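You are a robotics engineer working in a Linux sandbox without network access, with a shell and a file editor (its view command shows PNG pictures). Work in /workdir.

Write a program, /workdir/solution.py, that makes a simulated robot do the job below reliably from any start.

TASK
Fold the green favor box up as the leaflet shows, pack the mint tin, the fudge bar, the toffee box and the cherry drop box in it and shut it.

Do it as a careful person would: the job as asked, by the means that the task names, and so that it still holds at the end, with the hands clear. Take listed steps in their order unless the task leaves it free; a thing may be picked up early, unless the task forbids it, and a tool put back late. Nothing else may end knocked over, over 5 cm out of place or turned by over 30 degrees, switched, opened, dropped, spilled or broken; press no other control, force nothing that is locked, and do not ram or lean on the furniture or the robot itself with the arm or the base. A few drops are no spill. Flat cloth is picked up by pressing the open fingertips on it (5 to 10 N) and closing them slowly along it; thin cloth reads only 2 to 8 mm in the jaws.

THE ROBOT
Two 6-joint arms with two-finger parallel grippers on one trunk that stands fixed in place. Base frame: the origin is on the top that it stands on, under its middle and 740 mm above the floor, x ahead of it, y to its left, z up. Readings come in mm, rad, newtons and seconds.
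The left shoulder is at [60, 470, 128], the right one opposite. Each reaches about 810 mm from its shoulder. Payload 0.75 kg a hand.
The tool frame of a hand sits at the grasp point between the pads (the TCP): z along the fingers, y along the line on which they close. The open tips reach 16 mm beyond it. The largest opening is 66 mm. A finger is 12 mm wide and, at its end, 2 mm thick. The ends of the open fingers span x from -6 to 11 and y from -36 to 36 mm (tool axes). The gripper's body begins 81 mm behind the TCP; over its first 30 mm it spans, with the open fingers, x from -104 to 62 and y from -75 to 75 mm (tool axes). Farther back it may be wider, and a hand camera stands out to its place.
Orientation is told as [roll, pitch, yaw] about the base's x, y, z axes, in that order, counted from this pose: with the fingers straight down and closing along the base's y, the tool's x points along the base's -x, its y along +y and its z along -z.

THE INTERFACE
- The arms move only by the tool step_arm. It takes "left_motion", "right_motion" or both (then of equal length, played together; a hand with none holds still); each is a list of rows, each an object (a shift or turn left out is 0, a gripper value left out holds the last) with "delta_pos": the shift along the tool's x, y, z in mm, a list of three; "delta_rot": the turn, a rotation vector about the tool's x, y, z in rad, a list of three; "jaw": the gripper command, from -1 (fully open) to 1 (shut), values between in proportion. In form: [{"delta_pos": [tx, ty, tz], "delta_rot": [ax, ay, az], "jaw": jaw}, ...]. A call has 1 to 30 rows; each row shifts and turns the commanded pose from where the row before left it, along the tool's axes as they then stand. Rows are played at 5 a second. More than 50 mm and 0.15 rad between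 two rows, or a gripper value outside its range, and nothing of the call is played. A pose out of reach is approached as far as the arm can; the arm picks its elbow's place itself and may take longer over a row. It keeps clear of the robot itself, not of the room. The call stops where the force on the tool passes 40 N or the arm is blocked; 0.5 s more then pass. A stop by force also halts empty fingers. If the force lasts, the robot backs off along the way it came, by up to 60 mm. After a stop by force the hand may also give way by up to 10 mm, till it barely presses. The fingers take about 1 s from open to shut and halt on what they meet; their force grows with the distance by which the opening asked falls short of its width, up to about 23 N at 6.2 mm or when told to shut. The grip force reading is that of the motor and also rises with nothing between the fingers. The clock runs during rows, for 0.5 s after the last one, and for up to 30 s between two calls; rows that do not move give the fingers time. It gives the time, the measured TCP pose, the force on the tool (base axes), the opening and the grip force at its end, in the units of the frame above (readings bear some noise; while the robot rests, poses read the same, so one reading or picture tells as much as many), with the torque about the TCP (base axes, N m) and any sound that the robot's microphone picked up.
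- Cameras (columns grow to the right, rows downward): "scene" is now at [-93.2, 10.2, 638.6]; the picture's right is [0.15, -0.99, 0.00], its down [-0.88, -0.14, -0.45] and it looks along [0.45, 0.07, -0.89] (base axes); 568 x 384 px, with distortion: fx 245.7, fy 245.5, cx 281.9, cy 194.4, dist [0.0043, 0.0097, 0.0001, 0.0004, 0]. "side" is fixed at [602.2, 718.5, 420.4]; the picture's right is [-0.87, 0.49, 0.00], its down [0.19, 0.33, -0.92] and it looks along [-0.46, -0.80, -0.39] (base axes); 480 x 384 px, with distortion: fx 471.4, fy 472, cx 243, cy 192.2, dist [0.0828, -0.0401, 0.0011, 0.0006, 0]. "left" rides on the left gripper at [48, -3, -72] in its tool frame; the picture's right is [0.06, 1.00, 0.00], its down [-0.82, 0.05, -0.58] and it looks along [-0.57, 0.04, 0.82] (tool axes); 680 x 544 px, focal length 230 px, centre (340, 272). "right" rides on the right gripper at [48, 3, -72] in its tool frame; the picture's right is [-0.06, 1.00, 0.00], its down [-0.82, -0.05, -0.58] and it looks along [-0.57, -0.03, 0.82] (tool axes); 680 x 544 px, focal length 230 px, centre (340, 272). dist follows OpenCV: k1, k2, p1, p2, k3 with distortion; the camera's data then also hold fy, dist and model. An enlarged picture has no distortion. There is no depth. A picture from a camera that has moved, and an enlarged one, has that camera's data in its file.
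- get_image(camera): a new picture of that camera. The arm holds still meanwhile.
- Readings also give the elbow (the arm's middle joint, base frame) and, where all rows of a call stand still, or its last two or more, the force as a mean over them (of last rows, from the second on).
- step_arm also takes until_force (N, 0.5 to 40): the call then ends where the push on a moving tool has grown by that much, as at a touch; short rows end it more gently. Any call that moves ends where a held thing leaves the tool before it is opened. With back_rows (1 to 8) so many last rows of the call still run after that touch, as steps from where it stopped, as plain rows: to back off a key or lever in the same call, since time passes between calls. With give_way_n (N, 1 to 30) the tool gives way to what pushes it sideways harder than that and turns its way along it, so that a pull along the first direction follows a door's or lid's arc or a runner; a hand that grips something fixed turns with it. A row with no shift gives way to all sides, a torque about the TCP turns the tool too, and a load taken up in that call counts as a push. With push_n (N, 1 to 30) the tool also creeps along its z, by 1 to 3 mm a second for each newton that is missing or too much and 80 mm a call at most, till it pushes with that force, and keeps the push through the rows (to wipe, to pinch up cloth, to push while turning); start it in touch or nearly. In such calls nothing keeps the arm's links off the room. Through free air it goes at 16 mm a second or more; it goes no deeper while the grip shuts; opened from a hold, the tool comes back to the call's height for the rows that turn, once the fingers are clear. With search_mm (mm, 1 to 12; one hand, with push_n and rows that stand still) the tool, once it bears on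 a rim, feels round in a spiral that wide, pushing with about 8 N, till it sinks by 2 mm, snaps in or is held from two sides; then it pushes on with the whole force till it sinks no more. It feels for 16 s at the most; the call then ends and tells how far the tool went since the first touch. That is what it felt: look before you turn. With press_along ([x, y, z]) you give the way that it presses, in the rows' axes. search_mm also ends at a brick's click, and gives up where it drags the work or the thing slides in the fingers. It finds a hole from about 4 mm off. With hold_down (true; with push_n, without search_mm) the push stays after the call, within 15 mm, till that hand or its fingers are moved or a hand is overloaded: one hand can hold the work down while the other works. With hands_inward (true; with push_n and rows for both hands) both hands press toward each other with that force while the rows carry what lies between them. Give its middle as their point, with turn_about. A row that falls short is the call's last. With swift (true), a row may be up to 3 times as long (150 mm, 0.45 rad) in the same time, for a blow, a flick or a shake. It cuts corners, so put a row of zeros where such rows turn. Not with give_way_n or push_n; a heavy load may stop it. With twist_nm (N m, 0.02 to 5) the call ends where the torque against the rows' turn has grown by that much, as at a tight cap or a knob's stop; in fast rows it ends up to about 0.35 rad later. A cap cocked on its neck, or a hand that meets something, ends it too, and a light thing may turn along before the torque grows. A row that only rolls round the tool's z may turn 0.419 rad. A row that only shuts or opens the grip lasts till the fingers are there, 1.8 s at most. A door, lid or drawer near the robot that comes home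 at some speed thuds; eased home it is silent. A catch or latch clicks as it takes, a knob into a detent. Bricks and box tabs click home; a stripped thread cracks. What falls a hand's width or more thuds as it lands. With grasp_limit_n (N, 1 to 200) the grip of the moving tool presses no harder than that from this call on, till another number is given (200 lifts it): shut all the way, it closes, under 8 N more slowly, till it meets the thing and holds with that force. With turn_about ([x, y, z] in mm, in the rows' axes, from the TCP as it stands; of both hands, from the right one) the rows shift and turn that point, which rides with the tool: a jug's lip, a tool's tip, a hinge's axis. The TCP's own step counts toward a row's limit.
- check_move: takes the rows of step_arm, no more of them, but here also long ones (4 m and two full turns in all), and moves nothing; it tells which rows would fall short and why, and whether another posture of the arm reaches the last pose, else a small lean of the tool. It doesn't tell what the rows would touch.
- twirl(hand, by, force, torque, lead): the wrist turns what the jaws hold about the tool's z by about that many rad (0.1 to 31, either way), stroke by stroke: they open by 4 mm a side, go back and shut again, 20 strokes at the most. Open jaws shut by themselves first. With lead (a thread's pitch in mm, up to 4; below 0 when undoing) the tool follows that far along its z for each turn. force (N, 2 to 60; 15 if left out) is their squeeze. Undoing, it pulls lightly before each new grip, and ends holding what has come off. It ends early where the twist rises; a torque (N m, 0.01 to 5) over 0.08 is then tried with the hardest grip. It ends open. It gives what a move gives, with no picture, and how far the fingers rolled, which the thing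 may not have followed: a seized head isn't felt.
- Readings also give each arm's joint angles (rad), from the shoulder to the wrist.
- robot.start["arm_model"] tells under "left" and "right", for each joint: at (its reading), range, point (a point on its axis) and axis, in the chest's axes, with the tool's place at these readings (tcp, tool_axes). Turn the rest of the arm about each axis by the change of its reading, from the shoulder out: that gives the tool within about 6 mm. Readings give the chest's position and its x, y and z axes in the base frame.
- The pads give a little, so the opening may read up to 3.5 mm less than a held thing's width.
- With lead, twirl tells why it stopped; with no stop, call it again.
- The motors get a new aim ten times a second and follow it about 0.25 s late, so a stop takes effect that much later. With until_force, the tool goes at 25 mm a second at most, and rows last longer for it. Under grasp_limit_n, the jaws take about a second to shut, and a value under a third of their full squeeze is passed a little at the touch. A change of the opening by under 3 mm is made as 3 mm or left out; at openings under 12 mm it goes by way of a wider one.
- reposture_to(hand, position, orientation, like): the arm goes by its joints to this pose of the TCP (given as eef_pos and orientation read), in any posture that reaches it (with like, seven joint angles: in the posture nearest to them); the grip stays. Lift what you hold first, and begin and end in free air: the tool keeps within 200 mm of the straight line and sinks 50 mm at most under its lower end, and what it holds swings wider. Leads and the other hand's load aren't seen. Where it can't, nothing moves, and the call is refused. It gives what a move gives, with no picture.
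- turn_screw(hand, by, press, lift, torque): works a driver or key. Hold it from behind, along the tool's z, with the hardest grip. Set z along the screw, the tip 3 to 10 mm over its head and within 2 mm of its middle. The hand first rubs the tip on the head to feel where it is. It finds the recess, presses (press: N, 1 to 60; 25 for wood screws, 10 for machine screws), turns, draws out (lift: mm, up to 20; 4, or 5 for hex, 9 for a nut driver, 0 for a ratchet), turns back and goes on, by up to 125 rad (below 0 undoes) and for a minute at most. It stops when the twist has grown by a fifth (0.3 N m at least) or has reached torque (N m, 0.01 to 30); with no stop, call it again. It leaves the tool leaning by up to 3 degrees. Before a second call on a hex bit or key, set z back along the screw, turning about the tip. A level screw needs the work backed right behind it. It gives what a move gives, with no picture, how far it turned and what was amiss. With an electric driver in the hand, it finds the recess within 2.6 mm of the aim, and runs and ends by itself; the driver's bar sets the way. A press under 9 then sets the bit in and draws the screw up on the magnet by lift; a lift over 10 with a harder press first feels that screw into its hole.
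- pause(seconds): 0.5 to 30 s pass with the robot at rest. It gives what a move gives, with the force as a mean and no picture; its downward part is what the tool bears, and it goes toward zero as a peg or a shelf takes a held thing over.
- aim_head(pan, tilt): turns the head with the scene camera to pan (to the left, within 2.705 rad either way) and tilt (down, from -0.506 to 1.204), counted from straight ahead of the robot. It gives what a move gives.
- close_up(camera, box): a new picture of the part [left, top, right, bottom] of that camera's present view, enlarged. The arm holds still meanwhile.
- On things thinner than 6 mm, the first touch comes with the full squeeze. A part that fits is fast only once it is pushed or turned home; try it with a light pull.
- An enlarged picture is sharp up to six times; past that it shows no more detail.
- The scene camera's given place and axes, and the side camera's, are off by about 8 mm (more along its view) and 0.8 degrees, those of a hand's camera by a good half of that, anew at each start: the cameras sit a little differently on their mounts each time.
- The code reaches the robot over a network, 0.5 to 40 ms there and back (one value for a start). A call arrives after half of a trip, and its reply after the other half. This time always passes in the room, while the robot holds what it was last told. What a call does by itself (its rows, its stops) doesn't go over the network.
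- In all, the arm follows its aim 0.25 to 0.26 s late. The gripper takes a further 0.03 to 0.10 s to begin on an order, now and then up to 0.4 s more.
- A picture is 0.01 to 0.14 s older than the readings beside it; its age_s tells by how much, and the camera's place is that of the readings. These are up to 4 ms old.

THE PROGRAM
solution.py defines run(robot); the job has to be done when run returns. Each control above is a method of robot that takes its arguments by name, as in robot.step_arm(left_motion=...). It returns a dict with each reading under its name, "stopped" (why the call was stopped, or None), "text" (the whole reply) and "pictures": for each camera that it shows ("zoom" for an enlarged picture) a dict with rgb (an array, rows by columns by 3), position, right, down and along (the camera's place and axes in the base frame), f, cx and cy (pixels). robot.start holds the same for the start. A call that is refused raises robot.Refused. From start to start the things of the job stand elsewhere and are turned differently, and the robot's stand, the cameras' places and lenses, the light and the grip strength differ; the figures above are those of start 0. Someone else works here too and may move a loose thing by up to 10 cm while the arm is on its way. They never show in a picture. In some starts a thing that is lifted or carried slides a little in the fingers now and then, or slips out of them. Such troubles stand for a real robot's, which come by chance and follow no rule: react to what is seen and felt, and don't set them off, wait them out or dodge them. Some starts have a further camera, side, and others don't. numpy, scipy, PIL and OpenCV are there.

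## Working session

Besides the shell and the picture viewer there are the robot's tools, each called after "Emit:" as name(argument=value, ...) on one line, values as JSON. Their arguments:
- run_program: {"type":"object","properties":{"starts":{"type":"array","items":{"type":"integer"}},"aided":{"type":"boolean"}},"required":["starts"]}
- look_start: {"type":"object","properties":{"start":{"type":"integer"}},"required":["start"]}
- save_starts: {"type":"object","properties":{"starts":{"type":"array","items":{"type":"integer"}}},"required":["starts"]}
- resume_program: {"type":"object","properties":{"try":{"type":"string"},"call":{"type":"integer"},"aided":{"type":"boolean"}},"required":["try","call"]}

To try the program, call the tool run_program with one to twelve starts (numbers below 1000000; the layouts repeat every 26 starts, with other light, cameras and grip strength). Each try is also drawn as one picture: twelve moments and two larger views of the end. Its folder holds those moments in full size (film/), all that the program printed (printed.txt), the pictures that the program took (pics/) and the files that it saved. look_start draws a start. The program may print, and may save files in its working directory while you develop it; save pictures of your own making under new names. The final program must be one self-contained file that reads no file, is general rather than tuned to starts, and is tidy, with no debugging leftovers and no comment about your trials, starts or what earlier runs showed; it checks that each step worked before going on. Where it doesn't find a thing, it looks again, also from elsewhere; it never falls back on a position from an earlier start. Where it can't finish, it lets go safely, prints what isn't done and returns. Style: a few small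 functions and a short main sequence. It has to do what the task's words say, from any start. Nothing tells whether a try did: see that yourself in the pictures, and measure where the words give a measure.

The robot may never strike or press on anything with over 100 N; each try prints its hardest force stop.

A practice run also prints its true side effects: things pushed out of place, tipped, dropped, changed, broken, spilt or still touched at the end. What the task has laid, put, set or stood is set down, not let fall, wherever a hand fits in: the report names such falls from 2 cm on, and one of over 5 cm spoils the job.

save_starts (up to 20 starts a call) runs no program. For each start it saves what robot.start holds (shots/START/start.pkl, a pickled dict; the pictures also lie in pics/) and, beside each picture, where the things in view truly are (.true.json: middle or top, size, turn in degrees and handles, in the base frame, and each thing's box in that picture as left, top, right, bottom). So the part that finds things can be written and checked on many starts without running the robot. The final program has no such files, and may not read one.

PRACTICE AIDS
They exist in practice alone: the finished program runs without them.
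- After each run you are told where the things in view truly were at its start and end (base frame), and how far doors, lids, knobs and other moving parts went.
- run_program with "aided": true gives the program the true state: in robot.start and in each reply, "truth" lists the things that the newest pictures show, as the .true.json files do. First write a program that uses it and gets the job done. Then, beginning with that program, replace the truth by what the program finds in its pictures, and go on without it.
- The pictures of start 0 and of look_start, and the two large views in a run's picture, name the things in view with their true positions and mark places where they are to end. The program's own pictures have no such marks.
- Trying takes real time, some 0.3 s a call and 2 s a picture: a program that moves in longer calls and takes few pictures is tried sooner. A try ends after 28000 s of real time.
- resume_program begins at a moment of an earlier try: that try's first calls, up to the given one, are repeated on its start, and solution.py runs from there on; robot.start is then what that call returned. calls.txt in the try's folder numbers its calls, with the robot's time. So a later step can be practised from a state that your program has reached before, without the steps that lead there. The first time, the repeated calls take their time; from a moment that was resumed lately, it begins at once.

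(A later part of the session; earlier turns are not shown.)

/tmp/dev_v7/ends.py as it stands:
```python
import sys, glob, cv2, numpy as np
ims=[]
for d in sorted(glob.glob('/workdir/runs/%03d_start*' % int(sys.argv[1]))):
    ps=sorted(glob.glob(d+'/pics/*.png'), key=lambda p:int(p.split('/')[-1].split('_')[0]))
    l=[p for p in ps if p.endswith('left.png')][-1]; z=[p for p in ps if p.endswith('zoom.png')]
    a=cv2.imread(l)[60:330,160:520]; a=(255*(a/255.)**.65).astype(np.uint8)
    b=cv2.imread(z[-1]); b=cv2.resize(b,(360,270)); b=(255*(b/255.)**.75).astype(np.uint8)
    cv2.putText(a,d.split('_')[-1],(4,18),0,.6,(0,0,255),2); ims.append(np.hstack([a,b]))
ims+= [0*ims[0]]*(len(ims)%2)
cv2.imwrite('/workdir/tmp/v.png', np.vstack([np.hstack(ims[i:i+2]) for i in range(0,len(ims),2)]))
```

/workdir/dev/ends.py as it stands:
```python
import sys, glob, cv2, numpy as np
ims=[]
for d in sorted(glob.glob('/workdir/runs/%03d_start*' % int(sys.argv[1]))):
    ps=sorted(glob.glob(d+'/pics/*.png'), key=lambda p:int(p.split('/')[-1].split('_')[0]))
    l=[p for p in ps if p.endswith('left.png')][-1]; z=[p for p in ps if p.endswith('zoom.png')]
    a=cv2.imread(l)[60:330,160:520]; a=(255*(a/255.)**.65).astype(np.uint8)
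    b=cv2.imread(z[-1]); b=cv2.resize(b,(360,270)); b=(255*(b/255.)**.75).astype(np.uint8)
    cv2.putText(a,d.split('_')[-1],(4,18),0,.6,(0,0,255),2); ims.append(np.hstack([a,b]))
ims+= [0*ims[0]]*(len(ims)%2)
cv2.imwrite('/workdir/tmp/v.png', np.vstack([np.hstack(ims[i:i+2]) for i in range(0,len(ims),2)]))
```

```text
truly, parts that move: green favor box right front ear turns from 90 (shut) to 0 (open) degrees: -0 at the start, -43.3 to 156.2 on the way, 89.5 at the end; green favor box front wall turns from 90 (shut) to 0 (open) degrees: 0 at the start, 0 to 150.5 on the way, 89.1 at the end; green favor box right outer wall turns from 90 (shut) to 0 (open) degrees: -0 at the start, -0 to 90.5 on the way, 89.5 at the end; green favor box right wall top turns from 90 (shut) to 0 (open) degrees: 0 at the start, 0 to 98.4 on the way, 90.9 at the end; green favor box right inner wall turns from 90 (shut) to 0 (open) degrees: 0 at the start, 0 to 109.4 on the way, 88.3 at the end; green favor box left front ear turns from 90 (shut) to 0 (open) degrees: -0 at the start, -43.3 to 154.1 on the way, 89.5 at the end; green favor box right back ear turns from 90 (shut) to 0 (open) degrees: 0 at the start, -71.6 to 152 on the way, 89.5 at the end; green favor box left wall top turns from 90 (shut) to 0 (open) degrees: 0 at the start, 0 to 99 on the way, 90.1 at the end
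Trouble: the fudge bar had to be drawn clear first
Trouble: the toffee box had to be drawn clear first
The box is folded, packed and shut.

start 835478: the program ran to its end; ended at 768 s after 500 calls; force stops 0; side effects: none; picture: runs/108_start835478/film.png
truly, at the start (base frame, mm): green favor box middle [162.0, 11.0, 2.0], turned 81.0 degrees; mint tin middle [122.0, -286.0, 9.0], turned -12.0 degrees; green favor box inside top [158.0, 11.0, 3.0], turned 81.0 degrees; fudge bar middle [245.0, -244.0, 9.0], turned -134.0 degrees; toffee box middle [2.0, 231.0, 9.0], turned -23.0 degrees; cherry drop box middle [134.0, 340.0, 9.0], turned -162.0 degrees; green favor box right front ear middle [258.0, 110.0, 2.0], turned to -0.0 degrees (shut 90.0, open 0.0); green favor box left front ear middle [222.0, -114.0, 2.0], turned to -0.0 degrees (shut 90.0, open 0.0); green favor box right inner wall middle [190.0, 188.0, 2.0], turned to 0.0 degrees (shut 90.0, open 0.0); green favor box right wall top middle [186.0, 159.0, 2.0], turned to 0.0 degrees (shut 90.0, open 0.0); green favor box right outer wall middle [181.0, 129.0, 2.0], turned to -0.0 degrees (shut 90.0, open 0.0); green favor box front wall middle [241.0, -2.0, 2.0], turned to 0.0 degrees (shut 90.0, open 0.0); green favor box left outer wall middle [143.0, -108.0, 2.0], turned to -0.0 degrees (shut 90.0, open 0.0); green favor box left wall top middle [139.0, -137.0, 2.0], turned to 0.0 degrees (shut 90.0, open 0.0); green favor box left inner wall middle [134.0, -166.0, 2.0], turned to 0.0 degrees (shut 90.0, open 0.0); green favor box right back ear middle [102.0, 135.0, 2.0], turned to 0.0 degrees (shut 90.0, open 0.0)
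truly, at the end (base frame, mm): green favor box middle [225.0, 6.0, 2.0], turned -94.0 degrees; mint tin middle [254.0, -41.0, 12.0], turned -94.0 degrees; green favor box inside top [229.0, 6.0, 3.0], turned -94.0 degrees; fudge bar middle [263.0, 41.0, 12.0], turned -94.0 degrees; toffee box middle [219.0, 49.0, 12.0], turned 87.0 degrees; cherry drop box middle [211.0, -29.0, 12.0], turned -93.0 degrees; green favor box left wall top middle [232.0, 96.0, 55.0], turned to 90.5 degrees (shut 90.0, open 0.0); green favor box left outer wall middle [232.0, 99.0, 28.0], turned to 89.5 degrees (shut 90.0, open 0.0); green favor box left back ear middle [262.0, 94.0, 26.0], turned to 89.5 degrees (shut 90.0, open 0.0); green favor box right wall top middle [219.0, -84.0, 55.0], turned to 90.8 degrees (shut 90.0, open 0.0); green favor box left inner wall middle [232.0, 92.0, 28.0], turned to 88.8 degrees (shut 90.0, open 0.0); green favor box left lid wing middle [231.0, 88.0, 34.0], turned to 88.7 degrees (shut 90.0, open 0.0); green favor box left front ear middle [201.0, 98.0, 27.0], turned to 89.5 degrees (shut 90.0, open 0.0); green favor box right back ear middle [248.0, -86.0, 26.0], turned to 89.5 degrees (shut 90.0, open 0.0); green favor box right outer wall middle [218.0, -87.0, 28.0], turned to 89.5 degrees (shut 90.0, open 0.0); green favor box right inner wall middle [219.0, -80.0, 28.0], turned to 88.5 degrees (shut 90.0, open 0.0)
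truly, parts that move: green favor box right front ear turns from 90 (shut) to 0 (open) degrees: -0 at the start, -50.9 to 156.3 on the way, 89.5 at the end; green favor box left front ear turns from 90 (shut) to 0 (open) degrees: -0 at the start, -50.9 to 154.4 on the way, 89.5 at the end; green favor box right inner wall turns from 90 (shut) to 0 (open) degrees: 0 at the start, 0 to 110 on the way, 88.5 at the end; green favor box right wall top turns from 90 (shut) to 0 (open) degrees: 0 at the start, 0 to 99.5 on the way, 90.8 at the end; green favor box right outer wall turns from 90 (shut) to 0 (open) degrees: -0 at the start, -0 to 90.5 on the way, 89.5 at the end; green favor box front wall turns from 90 (shut) to 0 (open) degrees: 0 at the start, 0 to 152.6 on the way, 89 at the end; green favor box left outer wall turns from 90 (shut) to 0 (open) degrees: -0 at the start, -0 to 90.5 on the way, 89.5 at the end; green favor box left wall top turns from 90 (shut) to 0 (open) degrees: 0 at the start, 0 to 98.9 on the way, 90.5 at the end
Trouble: the cherry drop box had to be drawn clear first
The box is folded, packed and shut.

start 139801: the program ran to its end; ended at 766 s after 511 calls; force stops 0; side effects: none; picture: runs/108_start139801/film.png
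truly, at the start (base frame, mm): green favor box middle [241.0, -69.0, 2.0], turned 115.0 degrees; mint tin middle [166.0, -320.0, 9.0], turned -142.0 degrees; green favor box inside top [237.0, -71.0, 3.0], turned 115.0 degrees; fudge bar middle [268.0, -503.0, 9.0], turned -46.0 degrees; toffee box middle [283.0, 327.0, 9.0], turned 91.0 degrees; cherry drop box middle [113.0, 264.0, 9.0], turned 177.0 degrees; green favor box front wall middle [313.0, -35.0, 2.0], turned to 0.0 degrees (shut 90.0, open 0.0); green favor box right front ear middle [264.0, 67.0, 2.0], turned to -0.0 degrees (shut 90.0, open 0.0); green favor box right outer wall middle [189.0, 39.0, 2.0], turned to -0.0 degrees (shut 90.0, open 0.0); green favor box right wall top middle [177.0, 66.0, 2.0], turned to 0.0 degrees (shut 90.0, open 0.0); green favor box left front ear middle [361.0, -138.0, 2.0], turned to -0.0 degrees (shut 90.0, open 0.0); green favor box right inner wall middle [164.0, 93.0, 2.0], turned to 0.0 degrees (shut 90.0, open 0.0); green favor box left wall top middle [305.0, -205.0, 2.0], turned to 0.0 degrees (shut 90.0, open 0.0); green favor box left inner wall middle [317.0, -231.0, 2.0], turned to 0.0 degrees (shut 90.0, open 0.0); green favor box left outer wall middle [292.0, -178.0, 2.0], turned to -0.0 degrees (shut 90.0, open 0.0); green favor box left back ear middle [218.0, -206.0, 2.0], turned to 0.0 degrees (shut 90.0, open 0.0)
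truly, at the end (base frame, mm): green favor box middle [250.0, 0.0, 2.0], turned -93.0 degrees; mint tin middle [279.0, -47.0, 12.0], turned -93.0 degrees; green favor box inside top [254.0, 0.0, 3.0], turned -93.0 degrees; fudge bar middle [286.0, 34.0, 12.0], turned 87.0 degrees; toffee box middle [244.0, 44.0, 12.0], turned 88.0 degrees; cherry drop box middle [236.0, -37.0, 12.0], turned 87.0 degrees; green favor box left wall top middle [255.0, 91.0, 55.0], turned to 91.0 degrees (shut 90.0, open 0.0); green favor box right wall top middle [245.0, -90.0, 54.0], turned to 91.8 degrees (shut 90.0, open 0.0); green favor box left outer wall middle [255.0, 94.0, 28.0], turned to 89.5 degrees (shut 90.0, open 0.0); green favor box left back ear middle [285.0, 89.0, 26.0], turned to 89.5 degrees (shut 90.0, open 0.0); green favor box right back ear middle [274.0, -91.0, 26.0], turned to 89.5 degrees (shut 90.0, open 0.0); green favor box right outer wall middle [244.0, -93.0, 28.0], turned to 89.5 degrees (shut 90.0, open 0.0); green favor box left inner wall middle [255.0, 87.0, 28.0], turned to 88.3 degrees (shut 90.0, open 0.0); green favor box left lid wing middle [254.0, 83.0, 33.0], turned to 88.8 degrees (shut 90.0, open 0.0); green favor box left front ear middle [224.0, 92.0, 27.0], turned to 89.5 degrees (shut 90.0, open 0.0); green favor box right inner wall middle [245.0, -86.0, 28.0], turned to 87.4 degrees (shut 90.0, open 0.0)
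truly, parts that move: green favor box front wall turns from 90 (shut) to 0 (open) degrees: 0 at the start, 0 to 149.2 on the way, 89.1 at the end; green favor box right front ear turns from 90 (shut) to 0 (open) degrees: -0 at the start, -38 to 153.9 on the way, 89.5 at the end; green favor box right outer wall turns from 90 (shut) to 0 (open) degrees: -0 at the start, -0 to 90.5 on the way, 89.5 at the end; green favor box right wall top turns from 90 (shut) to 0 (open) degrees: 0 at the start, 0 to 99.3 on the way, 91.8 at the end; green favor box left front ear turns from 90 (shut) to 0 (open) degrees: -0 at the start, -38 to 154.2 on the way, 89.5 at the end; green favor box right inner wall turns from 90 (shut) to 0 (open) degrees: 0 at the start, 0 to 100.5 on the way, 87.4 at the end; green favor box left wall top turns from 90 (shut) to 0 (open) degrees: 0 at the start, 0 to 98.6 on the way, 91 at the end; green favor box left inner wall turns from 90 (shut) to 0 (open) degrees: 0 at the start, 0 to 109.7 on the way, 88.3 at the end
Trouble: the mint tin is not where it was
Trouble: the mint tin had to be drawn clear first
The box is folded, packed and shut.

start 970538: the program ran to its end; ended at 787 s after 520 calls; force stops 0; side effects: none; picture: runs/108_start970538/film.png
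truly, at the start (base frame, mm): green favor box middle [243.0, -31.0, 2.0], turned 58.0 degrees; mint tin middle [171.0, -289.0, 9.0], turned -143.0 degrees; green favor box inside top [240.0, -29.0, 3.0], turned 58.0 degrees; fudge bar middle [344.0, -277.0, 9.0], turned 113.0 degrees; toffee box middle [321.0, 225.0, 9.0], turned 58.0 degrees; cherry drop box middle [86.0, 277.0, 9.0], turned 73.0 degrees; green favor box right wall top middle [323.0, 96.0, 2.0], turned to 0.0 degrees (shut 90.0, open 0.0); green favor box right inner wall middle [339.0, 120.0, 2.0], turned to 0.0 degrees (shut 90.0, open 0.0); green favor box right outer wall middle [307.0, 70.0, 2.0], turned to -0.0 degrees (shut 90.0, open 0.0); green favor box right front ear middle [370.0, 23.0, 2.0], turned to -0.0 degrees (shut 90.0, open 0.0); green favor box right back ear middle [237.0, 107.0, 2.0], turned to 0.0 degrees (shut 90.0, open 0.0); green favor box left front ear middle [249.0, -169.0, 2.0], turned to -0.0 degrees (shut 90.0, open 0.0); green favor box front wall middle [311.0, -74.0, 2.0], turned to 0.0 degrees (shut 90.0, open 0.0); green favor box back wall middle [175.0, 12.0, 2.0], turned to -0.0 degrees (shut 90.0, open 0.0); green favor box right lid wing middle [161.0, 140.0, 2.0], turned to 0.0 degrees (shut 90.0, open 0.0); green favor box left outer wall middle [179.0, -132.0, 2.0], turned to -0.0 degrees (shut 90.0, open 0.0)
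truly, at the end (base frame, mm): green favor box middle [248.0, 1.0, 2.0], turned -95.0 degrees; mint tin middle [276.0, -45.0, 12.0], turned -95.0 degrees; green favor box inside top [252.0, 1.0, 3.0], turned -95.0 degrees; fudge bar middle [285.0, 35.0, 12.0], turned 85.0 degrees; toffee box middle [242.0, 41.0, 12.0], turned 87.0 degrees; cherry drop box middle [232.0, -38.0, 12.0], turned 86.0 degrees; green favor box left wall top middle [255.0, 91.0, 54.0], turned to 91.4 degrees (shut 90.0, open 0.0); green favor box right wall top middle [240.0, -88.0, 55.0], turned to 89.5 degrees (shut 90.0, open 0.0); green favor box left outer wall middle [255.0, 95.0, 28.0], turned to 89.5 degrees (shut 90.0, open 0.0); green favor box left back ear middle [285.0, 89.0, 26.0], turned to 89.5 degrees (shut 90.0, open 0.0); green favor box left inner wall middle [255.0, 88.0, 28.0], turned to 87.8 degrees (shut 90.0, open 0.0); green favor box right back ear middle [270.0, -91.0, 26.0], turned to 89.5 degrees (shut 90.0, open 0.0); green favor box left lid wing middle [255.0, 84.0, 33.0], turned to 88.8 degrees (shut 90.0, open 0.0); green favor box right outer wall middle [240.0, -92.0, 28.0], turned to 89.5 degrees (shut 90.0, open 0.0); green favor box left front ear middle [224.0, 94.0, 27.0], turned to 89.5 degrees (shut 90.0, open 0.0); green favor box right inner wall middle [240.0, -85.0, 29.0], turned to 89.7 degrees (shut 90.0, open 0.0)
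truly, parts that move: green favor box right wall top turns from 90 (shut) to 0 (open) degrees: 0 at the start, 0 to 99.1 on the way, 89.5 at the end; green favor box right inner wall turns from 90 (shut) to 0 (open) degrees: 0 at the start, 0 to 109.8 on the way, 89.7 at the end; green favor box right outer wall turns from 90 (shut) to 0 (open) degrees: -0 at the start, -0 to 90.5 on the way, 89.5 at the end; green favor box right front ear turns from 90 (shut) to 0 (open) degrees: -0 at the start, -33.6 to 152.7 on the way, 89.5 at the end; green favor box right back ear turns from 90 (shut) to 0 (open) degrees: 0 at the start, -77 to 153.7 on the way, 89.5 at the end; green favor box left front ear turns from 90 (shut) to 0 (open) degrees: -0 at the start, -33.6 to 154.6 on the way, 89.5 at the end; green favor box front wall turns from 90 (shut) to 0 (open) degrees: 0 at the start, 0 to 148.1 on the way, 89.2 at the end; green favor box back wall turns from 90 (shut) to 0 (open) degrees: -0 at the start, -0 to 160.5 on the way, 91.2 at the end
The box is folded, packed and shut.

start 683286: the program ran to its end; ended at 845 s after 595 calls; force stops 0; side effects: none; picture: runs/108_start683286/film.png
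truly, at the start (base frame, mm): green favor box middle [222.0, -74.0, 2.0], turned 74.0 degrees; mint tin middle [228.0, -429.0, 9.0], turned 20.0 degrees; green favor box inside top [218.0, -73.0, 3.0], turned 74.0 degrees; fudge bar middle [77.0, -267.0, 9.0], turned -157.0 degrees; toffee box middle [188.0, 369.0, 9.0], turned -25.0 degrees; cherry drop box middle [167.0, 226.0, 9.0], turned -78.0 degrees; green favor box right front ear middle [329.0, 13.0, 2.0], turned to -0.0 degrees (shut 90.0, open 0.0); green favor box right wall top middle [263.0, 70.0, 2.0], turned to 0.0 degrees (shut 90.0, open 0.0); green favor box right outer wall middle [255.0, 41.0, 2.0], turned to -0.0 degrees (shut 90.0, open 0.0); green favor box right inner wall middle [271.0, 98.0, 2.0], turned to 0.0 degrees (shut 90.0, open 0.0); green favor box front wall middle [299.0, -96.0, 2.0], turned to 0.0 degrees (shut 90.0, open 0.0); green favor box right back ear middle [177.0, 56.0, 2.0], turned to 0.0 degrees (shut 90.0, open 0.0); green favor box left front ear middle [267.0, -205.0, 2.0], turned to -0.0 degrees (shut 90.0, open 0.0); green favor box back wall middle [145.0, -52.0, 2.0], turned to -0.0 degrees (shut 90.0, open 0.0); green favor box left wall top middle [181.0, -219.0, 2.0], turned to 0.0 degrees (shut 90.0, open 0.0); green favor box left inner wall middle [173.0, -247.0, 2.0], turned to 0.0 degrees (shut 90.0, open 0.0)
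truly, at the end (base frame, mm): green favor box middle [235.0, 2.0, 2.0], turned -95.0 degrees; mint tin middle [263.0, -47.0, 12.0], turned 85.0 degrees; green favor box inside top [239.0, 1.0, 3.0], turned -95.0 degrees; fudge bar middle [273.0, 35.0, 12.0], turned -95.0 degrees; toffee box middle [230.0, 44.0, 12.0], turned -94.0 degrees; cherry drop box middle [221.0, -38.0, 12.0], turned -94.0 degrees; green favor box left wall top middle [242.0, 91.0, 54.0], turned to 91.1 degrees (shut 90.0, open 0.0); green favor box right wall top middle [228.0, -88.0, 55.0], turned to 90.4 degrees (shut 90.0, open 0.0); green favor box left outer wall middle [243.0, 95.0, 28.0], turned to 89.5 degrees (shut 90.0, open 0.0); green favor box left back ear middle [272.0, 89.0, 26.0], turned to 89.5 degrees (shut 90.0, open 0.0); green favor box left inner wall middle [242.0, 88.0, 28.0], turned to 88.1 degrees (shut 90.0, open 0.0); green favor box left lid wing middle [242.0, 84.0, 33.0], turned to 88.8 degrees (shut 90.0, open 0.0); green favor box right back ear middle [258.0, -91.0, 26.0], turned to 89.5 degrees (shut 90.0, open 0.0); green favor box left front ear middle [212.0, 94.0, 27.0], turned to 89.5 degrees (shut 90.0, open 0.0); green favor box right outer wall middle [228.0, -92.0, 28.0], turned to 89.5 degrees (shut 90.0, open 0.0); green favor box right inner wall middle [228.0, -85.0, 28.0], turned to 88.9 degrees (shut 90.0, open 0.0)
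truly, parts that move: green favor box right front ear turns from 90 (shut) to 0 (open) degrees: -0 at the start, -27.9 to 156 on the way, 89.5 at the end; green favor box right wall top turns from 90 (shut) to 0 (open) degrees: 0 at the start, 0 to 98.2 on the way, 90.4 at the end; green favor box right outer wall turns from 90 (shut) to 0 (open) degrees: -0 at the start, -0 to 90.5 on the way, 89.5 at the end; green favor box right inner wall turns from 90 (shut) to 0 (open) degrees: 0 at the start, 0 to 108.7 on the way, 88.9 at the end; green favor box front wall turns from 90 (shut) to 0 (open) degrees: 0 at the start, 0 to 146.9 on the way, 89.1 at the end; green favor box right back ear turns from 90 (shut) to 0 (open) degrees: 0 at the start, -61.6 to 151.8 on the way, 89.5 at the end; green favor box left front ear turns from 90 (shut) to 0 (open) degrees: -0 at the start, -27.9 to 152.5 on the way, 89.5 at the end; green favor box back wall turns from 90 (shut) to 0 (open) degrees: -0 at the start, -0 to 155.6 on the way, 91.3 at the end
Trouble: the toffee box had to be drawn clear first
Trouble: the mint tin had to be drawn clear first
The box is folded, packed and shut.

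start 360823: the program ran to its end; ended at 855 s after 601 calls; force stops 0; side effects: none; picture: runs/108_start360823/film.png
truly, at the start (base frame, mm): green favor box middle [171.0, -18.0, 2.0], turned 118.0 degrees; mint tin middle [160.0, -354.0, 9.0], turned -51.0 degrees; green favor box inside top [167.0, -20.0, 3.0], turned 118.0 degrees; fudge bar middle [67.0, -242.0, 9.0], turned 9.0 degrees; toffee box middle [97.0, 300.0, 9.0], turned 151.0 degrees; cherry drop box middle [275.0, 328.0, 9.0], turned 121.0 degrees; green favor box left front ear middle [293.0, -82.0, 2.0], turned to -0.0 degrees (shut 90.0, open 0.0); green favor box left inner wall middle [254.0, -177.0, 2.0], turned to 0.0 degrees (shut 90.0, open 0.0); green favor box left wall top middle [240.0, -151.0, 2.0], turned to 0.0 degrees (shut 90.0, open 0.0); green favor box left outer wall middle [226.0, -125.0, 2.0], turned to -0.0 degrees (shut 90.0, open 0.0); green favor box front wall middle [242.0, 19.0, 2.0], turned to 0.0 degrees (shut 90.0, open 0.0); green favor box right front ear middle [188.0, 119.0, 2.0], turned to -0.0 degrees (shut 90.0, open 0.0); green favor box left back ear middle [153.0, -156.0, 2.0], turned to 0.0 degrees (shut 90.0, open 0.0); green favor box right outer wall middle [115.0, 88.0, 2.0], turned to -0.0 degrees (shut 90.0, open 0.0); green favor box right wall top middle [101.0, 115.0, 2.0], turned to 0.0 degrees (shut 90.0, open 0.0); green favor box back wall middle [99.0, -56.0, 2.0], turned to -0.0 degrees (shut 90.0, open 0.0)
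truly, at the end (base frame, mm): green favor box middle [246.0, -1.0, 2.0], turned -94.0 degrees; mint tin middle [274.0, -49.0, 12.0], turned -94.0 degrees; green favor box inside top [250.0, -1.0, 3.0], turned -94.0 degrees; fudge bar middle [283.0, 32.0, 12.0], turned -94.0 degrees; toffee box middle [241.0, 40.0, 12.0], turned 87.0 degrees; cherry drop box middle [232.0, -42.0, 12.0], turned 86.0 degrees; green favor box right wall top middle [239.0, -91.0, 54.0], turned to 91.6 degrees (shut 90.0, open 0.0); green favor box left wall top middle [252.0, 89.0, 54.0], turned to 91.4 degrees (shut 90.0, open 0.0); green favor box right back ear middle [269.0, -93.0, 26.0], turned to 89.5 degrees (shut 90.0, open 0.0); green favor box right outer wall middle [239.0, -94.0, 28.0], turned to 89.5 degrees (shut 90.0, open 0.0); green favor box left outer wall middle [252.0, 92.0, 28.0], turned to 89.5 degrees (shut 90.0, open 0.0); green favor box left back ear middle [282.0, 87.0, 26.0], turned to 89.5 degrees (shut 90.0, open 0.0); green favor box right inner wall middle [240.0, -87.0, 28.0], turned to 87.7 degrees (shut 90.0, open 0.0); green favor box left inner wall middle [252.0, 85.0, 28.0], turned to 87.8 degrees (shut 90.0, open 0.0); green favor box right lid wing middle [240.0, -83.0, 33.0], turned to 88.8 degrees (shut 90.0, open 0.0); green favor box left lid wing middle [252.0, 81.0, 33.0], turned to 88.8 degrees (shut 90.0, open 0.0)
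truly, parts that move: green favor box left front ear turns from 90 (shut) to 0 (open) degrees: -0 at the start, -64.9 to 153.2 on the way, 89.5 at the end; green favor box left inner wall turns from 90 (shut) to 0 (open) degrees: 0 at the start, 0 to 109.4 on the way, 87.8 at the end; green favor box left wall top turns from 90 (shut) to 0 (open) degrees: 0 at the start, 0 to 99.3 on the way, 91.4 at the end; green favor box left outer wall turns from 90 (shut) to 0 (open) degrees: -0 at the start, -0 to 90.5 on the way, 89.5 at the end; green favor box front wall turns from 90 (shut) to 0 (open) degrees: 0 at the start, 0 to 156.8 on the way, 89.2 at the end; green favor box right front ear turns from 90 (shut) to 0 (open) degrees: -0 at the start, -64.9 to 153.7 on the way, 89.5 at the end; green favor box left back ear turns from 90 (shut) to 0 (open) degrees: 0 at the start, -41.3 to 152.1 on the way, 89.5 at the end; green favor box right outer wall turns from 90 (shut) to 0 (open) degrees: -0 at the start, -0 to 90.5 on the way, 89.5 at the end
Trouble: the fudge bar is not where it was
Trouble: the mint tin had to be drawn clear first
Trouble: the toffee box had to be drawn clear first
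The box is folded, packed and shut.

start 864799: the program ran to its end; ended at 853 s after 577 calls; force stops 0; side effects: none; picture: runs/108_start864799/film.png
truly, at the start (base frame, mm): green favor box middle [226.0, -41.0, 2.0], turned 56.0 degrees; mint tin middle [203.0, -439.0, 9.0], turned -61.0 degrees; green favor box inside top [223.0, -39.0, 3.0], turned 56.0 degrees; fudge bar middle [126.0, -285.0, 9.0], turned 114.0 degrees; toffee box middle [197.0, 299.0, 9.0], turned -112.0 degrees; cherry drop box middle [301.0, 239.0, 9.0], turned -131.0 degrees; green favor box right inner wall middle [327.0, 107.0, 2.0], turned to 0.0 degrees (shut 90.0, open 0.0); green favor box right wall top middle [311.0, 83.0, 2.0], turned to 0.0 degrees (shut 90.0, open 0.0); green favor box right outer wall middle [294.0, 58.0, 2.0], turned to -0.0 degrees (shut 90.0, open 0.0); green favor box right front ear middle [356.0, 8.0, 2.0], turned to -0.0 degrees (shut 90.0, open 0.0); green favor box right back ear middle [225.0, 98.0, 2.0], turned to 0.0 degrees (shut 90.0, open 0.0); green favor box left front ear middle [228.0, -179.0, 2.0], turned to -0.0 degrees (shut 90.0, open 0.0); green favor box front wall middle [293.0, -86.0, 2.0], turned to 0.0 degrees (shut 90.0, open 0.0); green favor box right lid wing middle [151.0, 133.0, 2.0], turned to 0.0 degrees (shut 90.0, open 0.0); green favor box back wall middle [160.0, 5.0, 2.0], turned to -0.0 degrees (shut 90.0, open 0.0); green favor box left outer wall middle [159.0, -140.0, 2.0], turned to -0.0 degrees (shut 90.0, open 0.0)
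truly, at the end (base frame, mm): green favor box middle [238.0, 1.0, 2.0], turned -92.0 degrees; mint tin middle [268.0, -44.0, 12.0], turned -92.0 degrees; green favor box inside top [242.0, 1.0, 3.0], turned -92.0 degrees; fudge bar middle [275.0, 39.0, 12.0], turned 88.0 degrees; toffee box middle [232.0, 45.0, 12.0], turned -91.0 degrees; cherry drop box middle [225.0, -36.0, 12.0], turned -92.0 degrees; green favor box left wall top middle [242.0, 91.0, 54.0], turned to 91.6 degrees (shut 90.0, open 0.0); green favor box right wall top middle [234.0, -89.0, 55.0], turned to 90.3 degrees (shut 90.0, open 0.0); green favor box left outer wall middle [242.0, 95.0, 28.0], turned to 89.5 degrees (shut 90.0, open 0.0); green favor box left back ear middle [272.0, 90.0, 26.0], turned to 89.5 degrees (shut 90.0, open 0.0); green favor box right back ear middle [264.0, -90.0, 26.0], turned to 89.5 degrees (shut 90.0, open 0.0); green favor box right outer wall middle [234.0, -92.0, 28.0], turned to 89.5 degrees (shut 90.0, open 0.0); green favor box left inner wall middle [242.0, 88.0, 28.0], turned to 87.7 degrees (shut 90.0, open 0.0); green favor box left lid wing middle [242.0, 84.0, 33.0], turned to 88.8 degrees (shut 90.0, open 0.0); green favor box right inner wall middle [234.0, -85.0, 29.0], turned to 89.0 degrees (shut 90.0, open 0.0); green favor box left front ear middle [211.0, 93.0, 27.0], turned to 89.5 degrees (shut 90.0, open 0.0)
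truly, parts that move: green favor box right inner wall turns from 90 (shut) to 0 (open) degrees: 0 at the start, 0 to 109.8 on the way, 89 at the end; green favor box right wall top turns from 90 (shut) to 0 (open) degrees: 0 at the start, 0 to 99.3 on the way, 90.3 at the end; green favor box right outer wall turns from 90 (shut) to 0 (open) degrees: -0 at the start, -0 to 90.5 on the way, 89.5 at the end; green favor box right front ear turns from 90 (shut) to 0 (open) degrees: -0 at the start, -40.9 to 154.7 on the way, 89.5 at the end; green favor box right back ear turns from 90 (shut) to 0 (open) degrees: 0 at the start, -77.1 to 152.5 on the way, 89.5 at the end; green favor box left front ear turns from 90 (shut) to 0 (open) degrees: -0 at the start, -40.9 to 154.4 on the way, 89.5 at the end; green favor box front wall turns from 90 (shut) to 0 (open) degrees: 0 at the start, 0 to 149.9 on the way, 89.1 at the end; green favor box right lid wing turns from 90 (shut) to 0 (open) degrees: 0 at the start, -1.1 to 110.8 on the way, 88.8 at the end
Trouble: the mint tin had to be drawn clear first
Trouble: a move was stopped: stopped in row 9 (right hand): the held thing left the tool; the commanded pose is now the measured one
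The box is folded, packed and shut.

start 784304: the program ran to its end; ended at 775 s after 495 calls; force stops 0; side effects: none; picture: runs/108_start784304/film.png
truly, at the start (base frame, mm): green favor box middle [171.0, -24.0, 2.0], turned 108.0 degrees; mint tin middle [301.0, -195.0, 9.0], turned 86.0 degrees; green favor box inside top [167.0, -25.0, 3.0], turned 108.0 degrees; fudge bar middle [280.0, -336.0, 9.0], turned -74.0 degrees; toffee box middle [115.0, 266.0, 9.0], turned 100.0 degrees; cherry drop box middle [-1.0, 216.0, 9.0], turned -46.0 degrees; green favor box left front ear middle [281.0, -107.0, 2.0], turned to -0.0 degrees (shut 90.0, open 0.0); green favor box left inner wall middle [226.0, -194.0, 2.0], turned to 0.0 degrees (shut 90.0, open 0.0); green favor box left wall top middle [217.0, -166.0, 2.0], turned to 0.0 degrees (shut 90.0, open 0.0); green favor box left outer wall middle [208.0, -138.0, 2.0], turned to -0.0 degrees (shut 90.0, open 0.0); green favor box right front ear middle [211.0, 109.0, 2.0], turned to -0.0 degrees (shut 90.0, open 0.0); green favor box front wall middle [247.0, 1.0, 2.0], turned to -0.0 degrees (shut 90.0, open 0.0); green favor box left back ear middle [131.0, -156.0, 2.0], turned to 0.0 degrees (shut 90.0, open 0.0); green favor box right outer wall middle [133.0, 90.0, 2.0], turned to 0.0 degrees (shut 90.0, open 0.0); green favor box right wall top middle [124.0, 119.0, 2.0], turned to 0.0 degrees (shut 90.0, open 0.0); green favor box right inner wall middle [115.0, 147.0, 2.0], turned to 0.0 degrees (shut 90.0, open 0.0)
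truly, at the end (base frame, mm): green favor box middle [243.0, -1.0, 2.0], turned -96.0 degrees; mint tin middle [270.0, -48.0, 12.0], turned 84.0 degrees; green favor box inside top [247.0, -1.0, 3.0], turned -96.0 degrees; fudge bar middle [281.0, 32.0, 12.0], turned -96.0 degrees; toffee box middle [238.0, 42.0, 12.0], turned 84.0 degrees; cherry drop box middle [228.0, -37.0, 12.0], turned -96.0 degrees; green favor box left wall top middle [252.0, 89.0, 54.0], turned to 91.3 degrees (shut 90.0, open 0.0); green favor box right wall top middle [234.0, -91.0, 54.0], turned to 91.1 degrees (shut 90.0, open 0.0); green favor box left outer wall middle [252.0, 92.0, 28.0], turned to 89.5 degrees (shut 90.0, open 0.0); green favor box right back ear middle [264.0, -94.0, 26.0], turned to 89.5 degrees (shut 90.0, open 0.0); green favor box right outer wall middle [234.0, -94.0, 28.0], turned to 89.5 degrees (shut 90.0, open 0.0); green favor box left back ear middle [281.0, 86.0, 26.0], turned to 89.5 degrees (shut 90.0, open 0.0); green favor box left inner wall middle [251.0, 85.0, 28.0], turned to 87.9 degrees (shut 90.0, open 0.0); green favor box left lid wing middle [251.0, 81.0, 33.0], turned to 88.7 degrees (shut 90.0, open 0.0); green favor box left front ear middle [221.0, 92.0, 27.0], turned to 89.5 degrees (shut 90.0, open 0.0); green favor box right inner wall middle [234.0, -87.0, 28.0], turned to 88.2 degrees (shut 90.0, open 0.0)
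truly, parts that move: green favor box left front ear turns from 90 (shut) to 0 (open) degrees: -0 at the start, -37.9 to 153.8 on the way, 89.5 at the end; green favor box left inner wall turns from 90 (shut) to 0 (open) degrees: 0 at the start, 0 to 109.9 on the way, 87.9 at the end; green favor box left wall top turns from 90 (shut) to 0 (open) degrees: 0 at the start, 0 to 98.5 on the way, 91.3 at the end; green favor box left outer wall turns from 90 (shut) to 0 (open) degrees: -0 at the start, -0 to 90.5 on the way, 89.5 at the end; green favor box right front ear turns from 90 (shut) to 0 (open) degrees: -0 at the start, -37.9 to 155.3 on the way, 89.5 at the end; green favor box front wall turns from 90 (shut) to 0 (open) degrees: -0 at the start, -0 to 149.1 on the way, 89.1 at the end; green favor box left back ear turns from 90 (shut) to 0 (open) degrees: 0 at the start, -40.2 to 152.2 on the way, 89.5 at the end; green favor box right outer wall turns from 90 (shut) to 0 (open) degrees: 0 at the start, 0 to 90.5 on the way, 89.5 at the end
The box is folded, packed and shut.

start 475180: the program ran to its end; ended at 859 s after 552 calls; force stops 0; side effects: none; picture: runs/108_start475180/film.png
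truly, at the start (base frame, mm): green favor box middle [177.0, -7.0, 2.0], turned 73.0 degrees; mint tin middle [242.0, -267.0, 9.0], turned 24.0 degrees; green favor box inside top [173.0, -6.0, 3.0], turned 73.0 degrees; fudge bar middle [23.0, -182.0, 9.0], turned -178.0 degrees; toffee box middle [217.0, 301.0, 9.0], turned 11.0 degrees; cherry drop box middle [102.0, 346.0, 9.0], turned 11.0 degrees; green favor box left front ear middle [220.0, -138.0, 2.0], turned to -0.0 degrees (shut 90.0, open 0.0); green favor box front wall middle [254.0, -30.0, 2.0], turned to 0.0 degrees (shut 90.0, open 0.0); green favor box right inner wall middle [228.0, 165.0, 2.0], turned to 0.0 degrees (shut 90.0, open 0.0); green favor box right front ear middle [285.0, 79.0, 2.0], turned to -0.0 degrees (shut 90.0, open 0.0); green favor box right wall top middle [220.0, 137.0, 2.0], turned to 0.0 degrees (shut 90.0, open 0.0); green favor box right outer wall middle [211.0, 108.0, 2.0], turned to -0.0 degrees (shut 90.0, open 0.0); green favor box left outer wall middle [143.0, -122.0, 2.0], turned to -0.0 degrees (shut 90.0, open 0.0); green favor box left wall top middle [134.0, -150.0, 2.0], turned to 0.0 degrees (shut 90.0, open 0.0); green favor box left inner wall middle [126.0, -178.0, 2.0], turned to 0.0 degrees (shut 90.0, open 0.0); green favor box right back ear middle [133.0, 125.0, 2.0], turned to 0.0 degrees (shut 90.0, open 0.0)
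truly, at the end (base frame, mm): green favor box middle [253.0, -2.0, 2.0], turned -93.0 degrees; mint tin middle [282.0, -50.0, 12.0], turned 87.0 degrees; green favor box inside top [257.0, -2.0, 3.0], turned -93.0 degrees; fudge bar middle [289.0, 32.0, 12.0], turned 87.0 degrees; toffee box middle [247.0, 43.0, 12.0], turned 87.0 degrees; cherry drop box middle [239.0, -39.0, 12.0], turned 87.0 degrees; green favor box left wall top middle [258.0, 89.0, 54.0], turned to 91.5 degrees (shut 90.0, open 0.0); green favor box right wall top middle [248.0, -92.0, 55.0], turned to 90.7 degrees (shut 90.0, open 0.0); green favor box left outer wall middle [258.0, 92.0, 28.0], turned to 89.5 degrees (shut 90.0, open 0.0); green favor box left back ear middle [288.0, 87.0, 26.0], turned to 89.5 degrees (shut 90.0, open 0.0); green favor box right back ear middle [278.0, -93.0, 26.0], turned to 89.5 degrees (shut 90.0, open 0.0); green favor box right outer wall middle [248.0, -95.0, 28.0], turned to 89.5 degrees (shut 90.0, open 0.0); green favor box left inner wall middle [258.0, 85.0, 28.0], turned to 87.7 degrees (shut 90.0, open 0.0); green favor box left lid wing middle [258.0, 81.0, 33.0], turned to 88.8 degrees (shut 90.0, open 0.0); green favor box left front ear middle [227.0, 90.0, 27.0], turned to 89.5 degrees (shut 90.0, open 0.0); green favor box right inner wall middle [248.0, -88.0, 28.0], turned to 88.6 degrees (shut 90.0, open 0.0)
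truly, parts that move: green favor box left front ear turns from 90 (shut) to 0 (open) degrees: -0 at the start, -71.7 to 153.4 on the way, 89.5 at the end; green favor box front wall turns from 90 (shut) to 0 (open) degrees: 0 at the start, 0 to 158.7 on the way, 89 at the end; green favor box right inner wall turns from 90 (shut) to 0 (open) degrees: 0 at the start, 0 to 110.1 on the way, 88.6 at the end; green favor box right front ear turns from 90 (shut) to 0 (open) degrees: -0 at the start, -71.7 to 155.5 on the way, 89.5 at the end; green favor box right wall top turns from 90 (shut) to 0 (open) degrees: 0 at the start, 0 to 99.3 on the way, 90.7 at the end; green favor box right outer wall turns from 90 (shut) to 0 (open) degrees: -0 at the start, -0 to 90.5 on the way, 89.5 at the end; green favor box left outer wall turns from 90 (shut) to 0 (open) degrees: -0 at the start, -0 to 90.5 on the way, 89.5 at the end; green favor box left wall top turns from 90 (shut) to 0 (open) degrees: 0 at the start, 0 to 99.3 on the way, 91.5 at the end
Trouble: the cherry drop box had to be drawn clear first
The box is folded, packed and shut.

start 807349: the program ran to its end; ended at 778 s after 493 calls; force stops 0; side effects: none; picture: runs/108_start807349/film.png
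truly, at the start (base frame, mm): green favor box middle [212.0, 28.0, 2.0], turned 61.0 degrees; mint tin middle [13.0, -240.0, 9.0], turned -44.0 degrees; green favor box inside top [209.0, 30.0, 3.0], turned 61.0 degrees; fudge bar middle [330.0, -248.0, 9.0], turned 132.0 degrees; toffee box middle [280.0, 373.0, 9.0], turned 145.0 degrees; cherry drop box middle [172.0, 253.0, 9.0], turned -110.0 degrees; green favor box front wall middle [283.0, -10.0, 2.0], turned to 0.0 degrees (shut 90.0, open 0.0); green favor box left front ear middle [227.0, -109.0, 2.0], turned to -0.0 degrees (shut 90.0, open 0.0); green favor box right front ear middle [336.0, 90.0, 2.0], turned to -0.0 degrees (shut 90.0, open 0.0); green favor box right inner wall middle [298.0, 185.0, 2.0], turned to 0.0 degrees (shut 90.0, open 0.0); green favor box right wall top middle [284.0, 160.0, 2.0], turned to 0.0 degrees (shut 90.0, open 0.0); green favor box right outer wall middle [270.0, 133.0, 2.0], turned to -0.0 degrees (shut 90.0, open 0.0); green favor box left outer wall middle [154.0, -77.0, 2.0], turned to -0.0 degrees (shut 90.0, open 0.0); green favor box left wall top middle [140.0, -103.0, 2.0], turned to 0.0 degrees (shut 90.0, open 0.0); green favor box right back ear middle [197.0, 166.0, 2.0], turned to 0.0 degrees (shut 90.0, open 0.0); green favor box left inner wall middle [126.0, -129.0, 2.0], turned to 0.0 degrees (shut 90.0, open 0.0)
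truly, at the end (base frame, mm): green favor box middle [236.0, 3.0, 2.0], turned -91.0 degrees; mint tin middle [267.0, -41.0, 12.0], turned -91.0 degrees; green favor box inside top [240.0, 3.0, 3.0], turned -91.0 degrees; fudge bar middle [272.0, 37.0, 12.0], turned 88.0 degrees; toffee box middle [228.0, 43.0, 12.0], turned 89.0 degrees; cherry drop box middle [224.0, -36.0, 12.0], turned -91.0 degrees; green favor box left wall top middle [238.0, 93.0, 54.0], turned to 91.4 degrees (shut 90.0, open 0.0); green favor box right wall top middle [234.0, -87.0, 54.0], turned to 91.2 degrees (shut 90.0, open 0.0); green favor box left outer wall middle [238.0, 96.0, 28.0], turned to 89.5 degrees (shut 90.0, open 0.0); green favor box left back ear middle [268.0, 92.0, 26.0], turned to 89.5 degrees (shut 90.0, open 0.0); green favor box left inner wall middle [238.0, 89.0, 28.0], turned to 87.9 degrees (shut 90.0, open 0.0); green favor box left lid wing middle [238.0, 85.0, 33.0], turned to 88.8 degrees (shut 90.0, open 0.0); green favor box right back ear middle [264.0, -88.0, 26.0], turned to 89.5 degrees (shut 90.0, open 0.0); green favor box right outer wall middle [233.0, -91.0, 28.0], turned to 89.5 degrees (shut 90.0, open 0.0); green favor box left front ear middle [207.0, 94.0, 27.0], turned to 89.5 degrees (shut 90.0, open 0.0); green favor box right inner wall middle [234.0, -84.0, 28.0], turned to 88.1 degrees (shut 90.0, open 0.0)
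truly, parts that move: green favor box front wall turns from 90 (shut) to 0 (open) degrees: 0 at the start, 0 to 148.9 on the way, 89.3 at the end; green favor box left front ear turns from 90 (shut) to 0 (open) degrees: -0 at the start, -37 to 151.7 on the way, 89.5 at the end; green favor box right front ear turns from 90 (shut) to 0 (open) degrees: -0 at the start, -37 to 153.5 on the way, 89.5 at the end; green favor box right inner wall turns from 90 (shut) to 0 (open) degrees: 0 at the start, 0 to 109.6 on the way, 88.1 at the end; green favor box right wall top turns from 90 (shut) to 0 (open) degrees: 0 at the start, 0 to 98.5 on the way, 91.2 at the end; green favor box right outer wall turns from 90 (shut) to 0 (open) degrees: -0 at the start, -0 to 90.5 on the way, 89.5 at the end; green favor box left outer wall turns from 90 (shut) to 0 (open) degrees: -0 at the start, -0 to 90.5 on the way, 89.5 at the end; green favor box left wall top turns from 90 (shut) to 0 (open) degrees: 0 at the start, 0 to 99.2 on the way, 91.4 at the end
The box is folded, packed and shut.
```

```bash
cd /workdir && cmp solution.py /tmp/final_v11.py && echo same && python3 dev/ends.py 108 && ls tmp/v.png && wc -l solution.py
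```

```text
same
tmp/v.png
1725 solution.py
```

View /workdir/tmp/v.png

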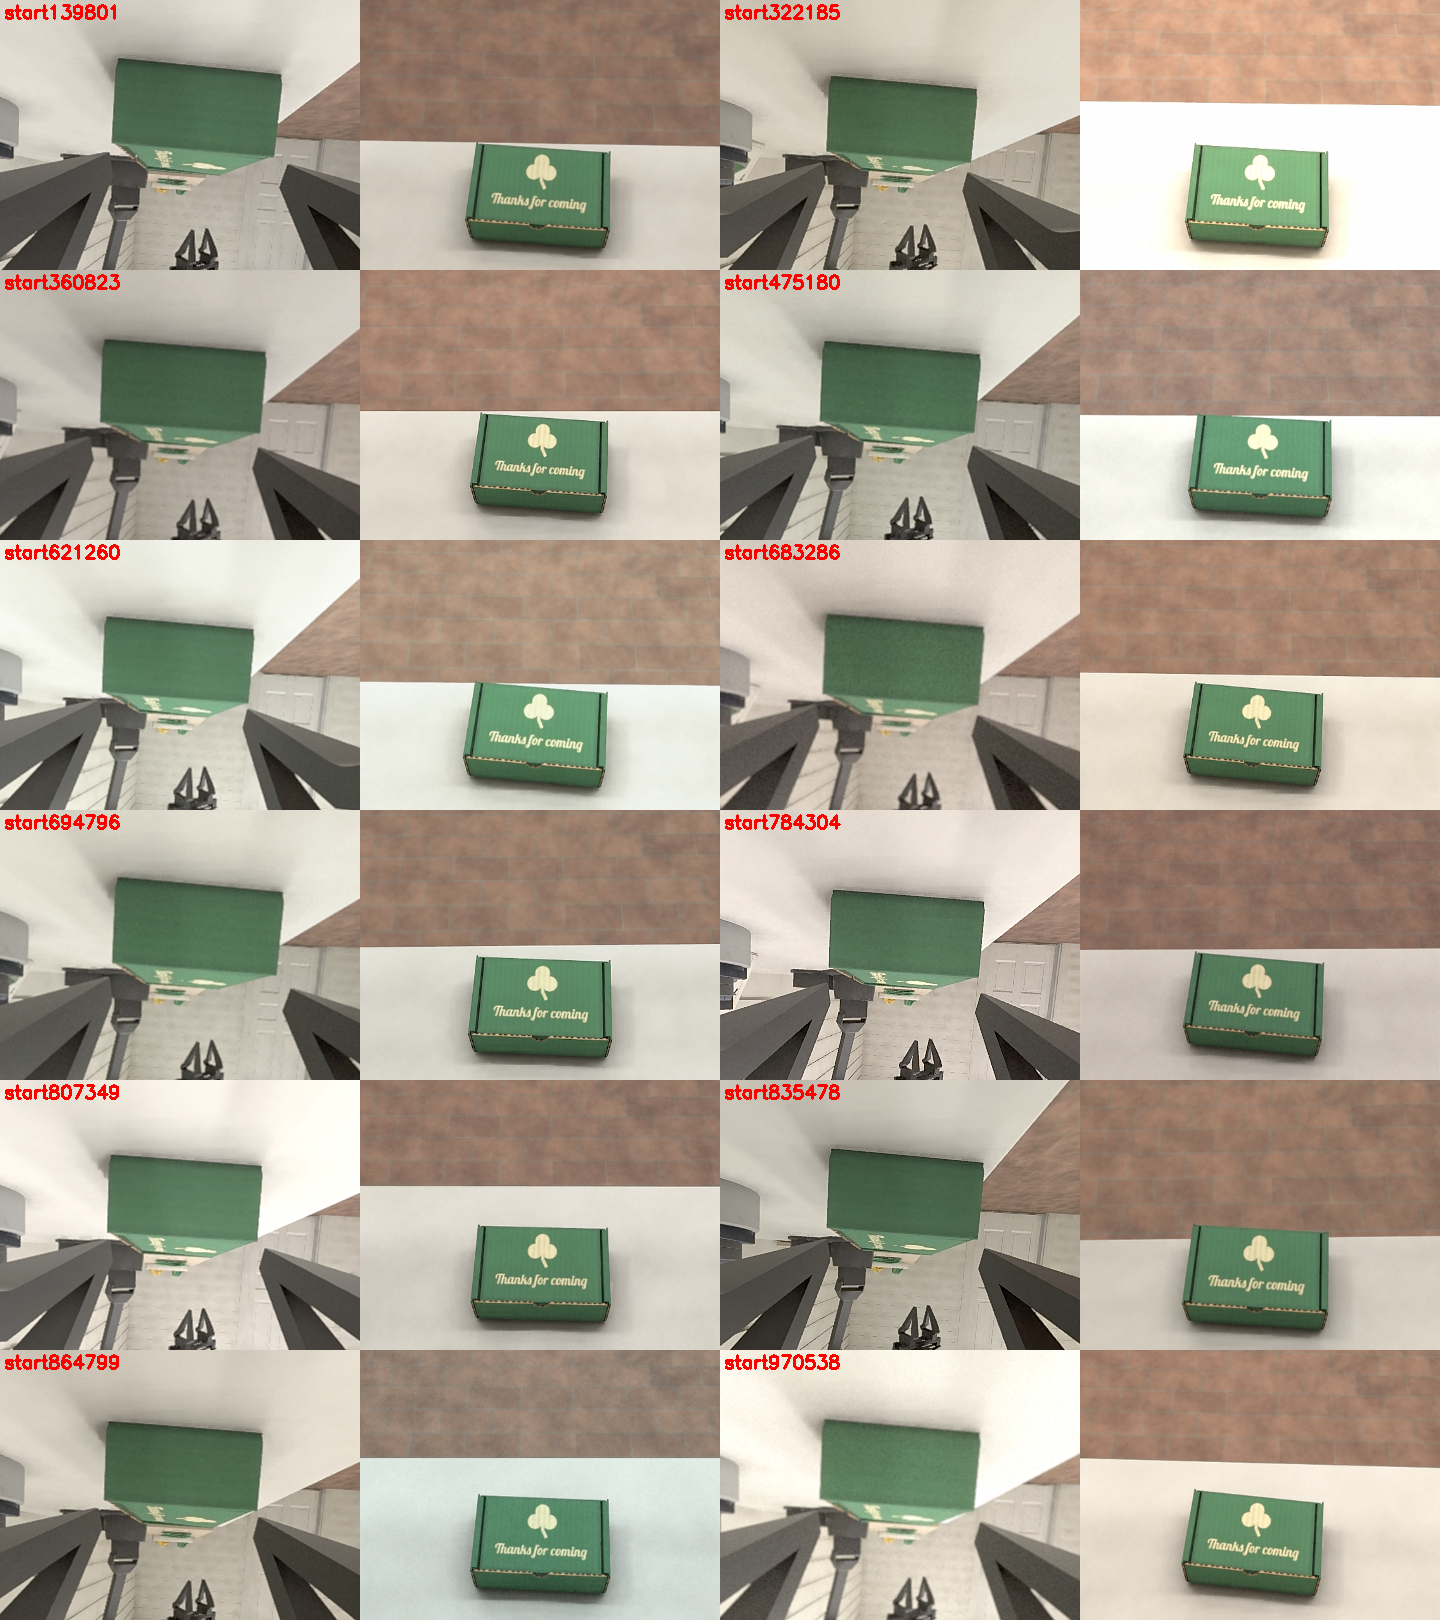

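```bash
cd /workdir && ls runs | tail -20; ls runs/* -d | wc -l; cat dev/ends.py
```

```text
105_start556331
105_start574659
105_start589368
105_start694796
105_start718995
105_start839499
106_start839499
107_start839499
108_start139801
108_start322185
108_start360823
108_start475180
108_start621260
108_start683286
108_start694796
108_start784304
108_start807349
108_start835478
108_start864799
108_start970538
346
import sys, glob, cv2, numpy as np
ims=[]
for d in sorted(glob.glob('/workdir/runs/%03d_start*' % int(sys.argv[1]))):
    ps=sorted(glob.glob(d+'/pics/*.png'), key=lambda p:int(p.split('/')[-1].split('_')[0]))
    l=[p for p in ps if p.endswith('left.png')][-1]; z=[p for p in ps if p.endswith('zoom.png')]
    a=cv2.imread(l)[60:330,160:520]; a=(255*(a/255.)**.65).astype(np.uint8)
    b=cv2.imread(z[-1]); b=cv2.resize(b,(360,270)); b=(255*(b/255.)**.75).astype(np.uint8)
    cv2.putText(a,d.split('_')[-1],(4,18),0,.6,(0,0,255),2); ims.append(np.hstack([a,b]))
ims+= [0*ims[0]]*(len(ims)%2)
cv2.imwrite('/workdir/tmp/v.png', np.vstack([np.hstack(ims[i:i+2]) for i in range(0,len(ims),2)]))
```

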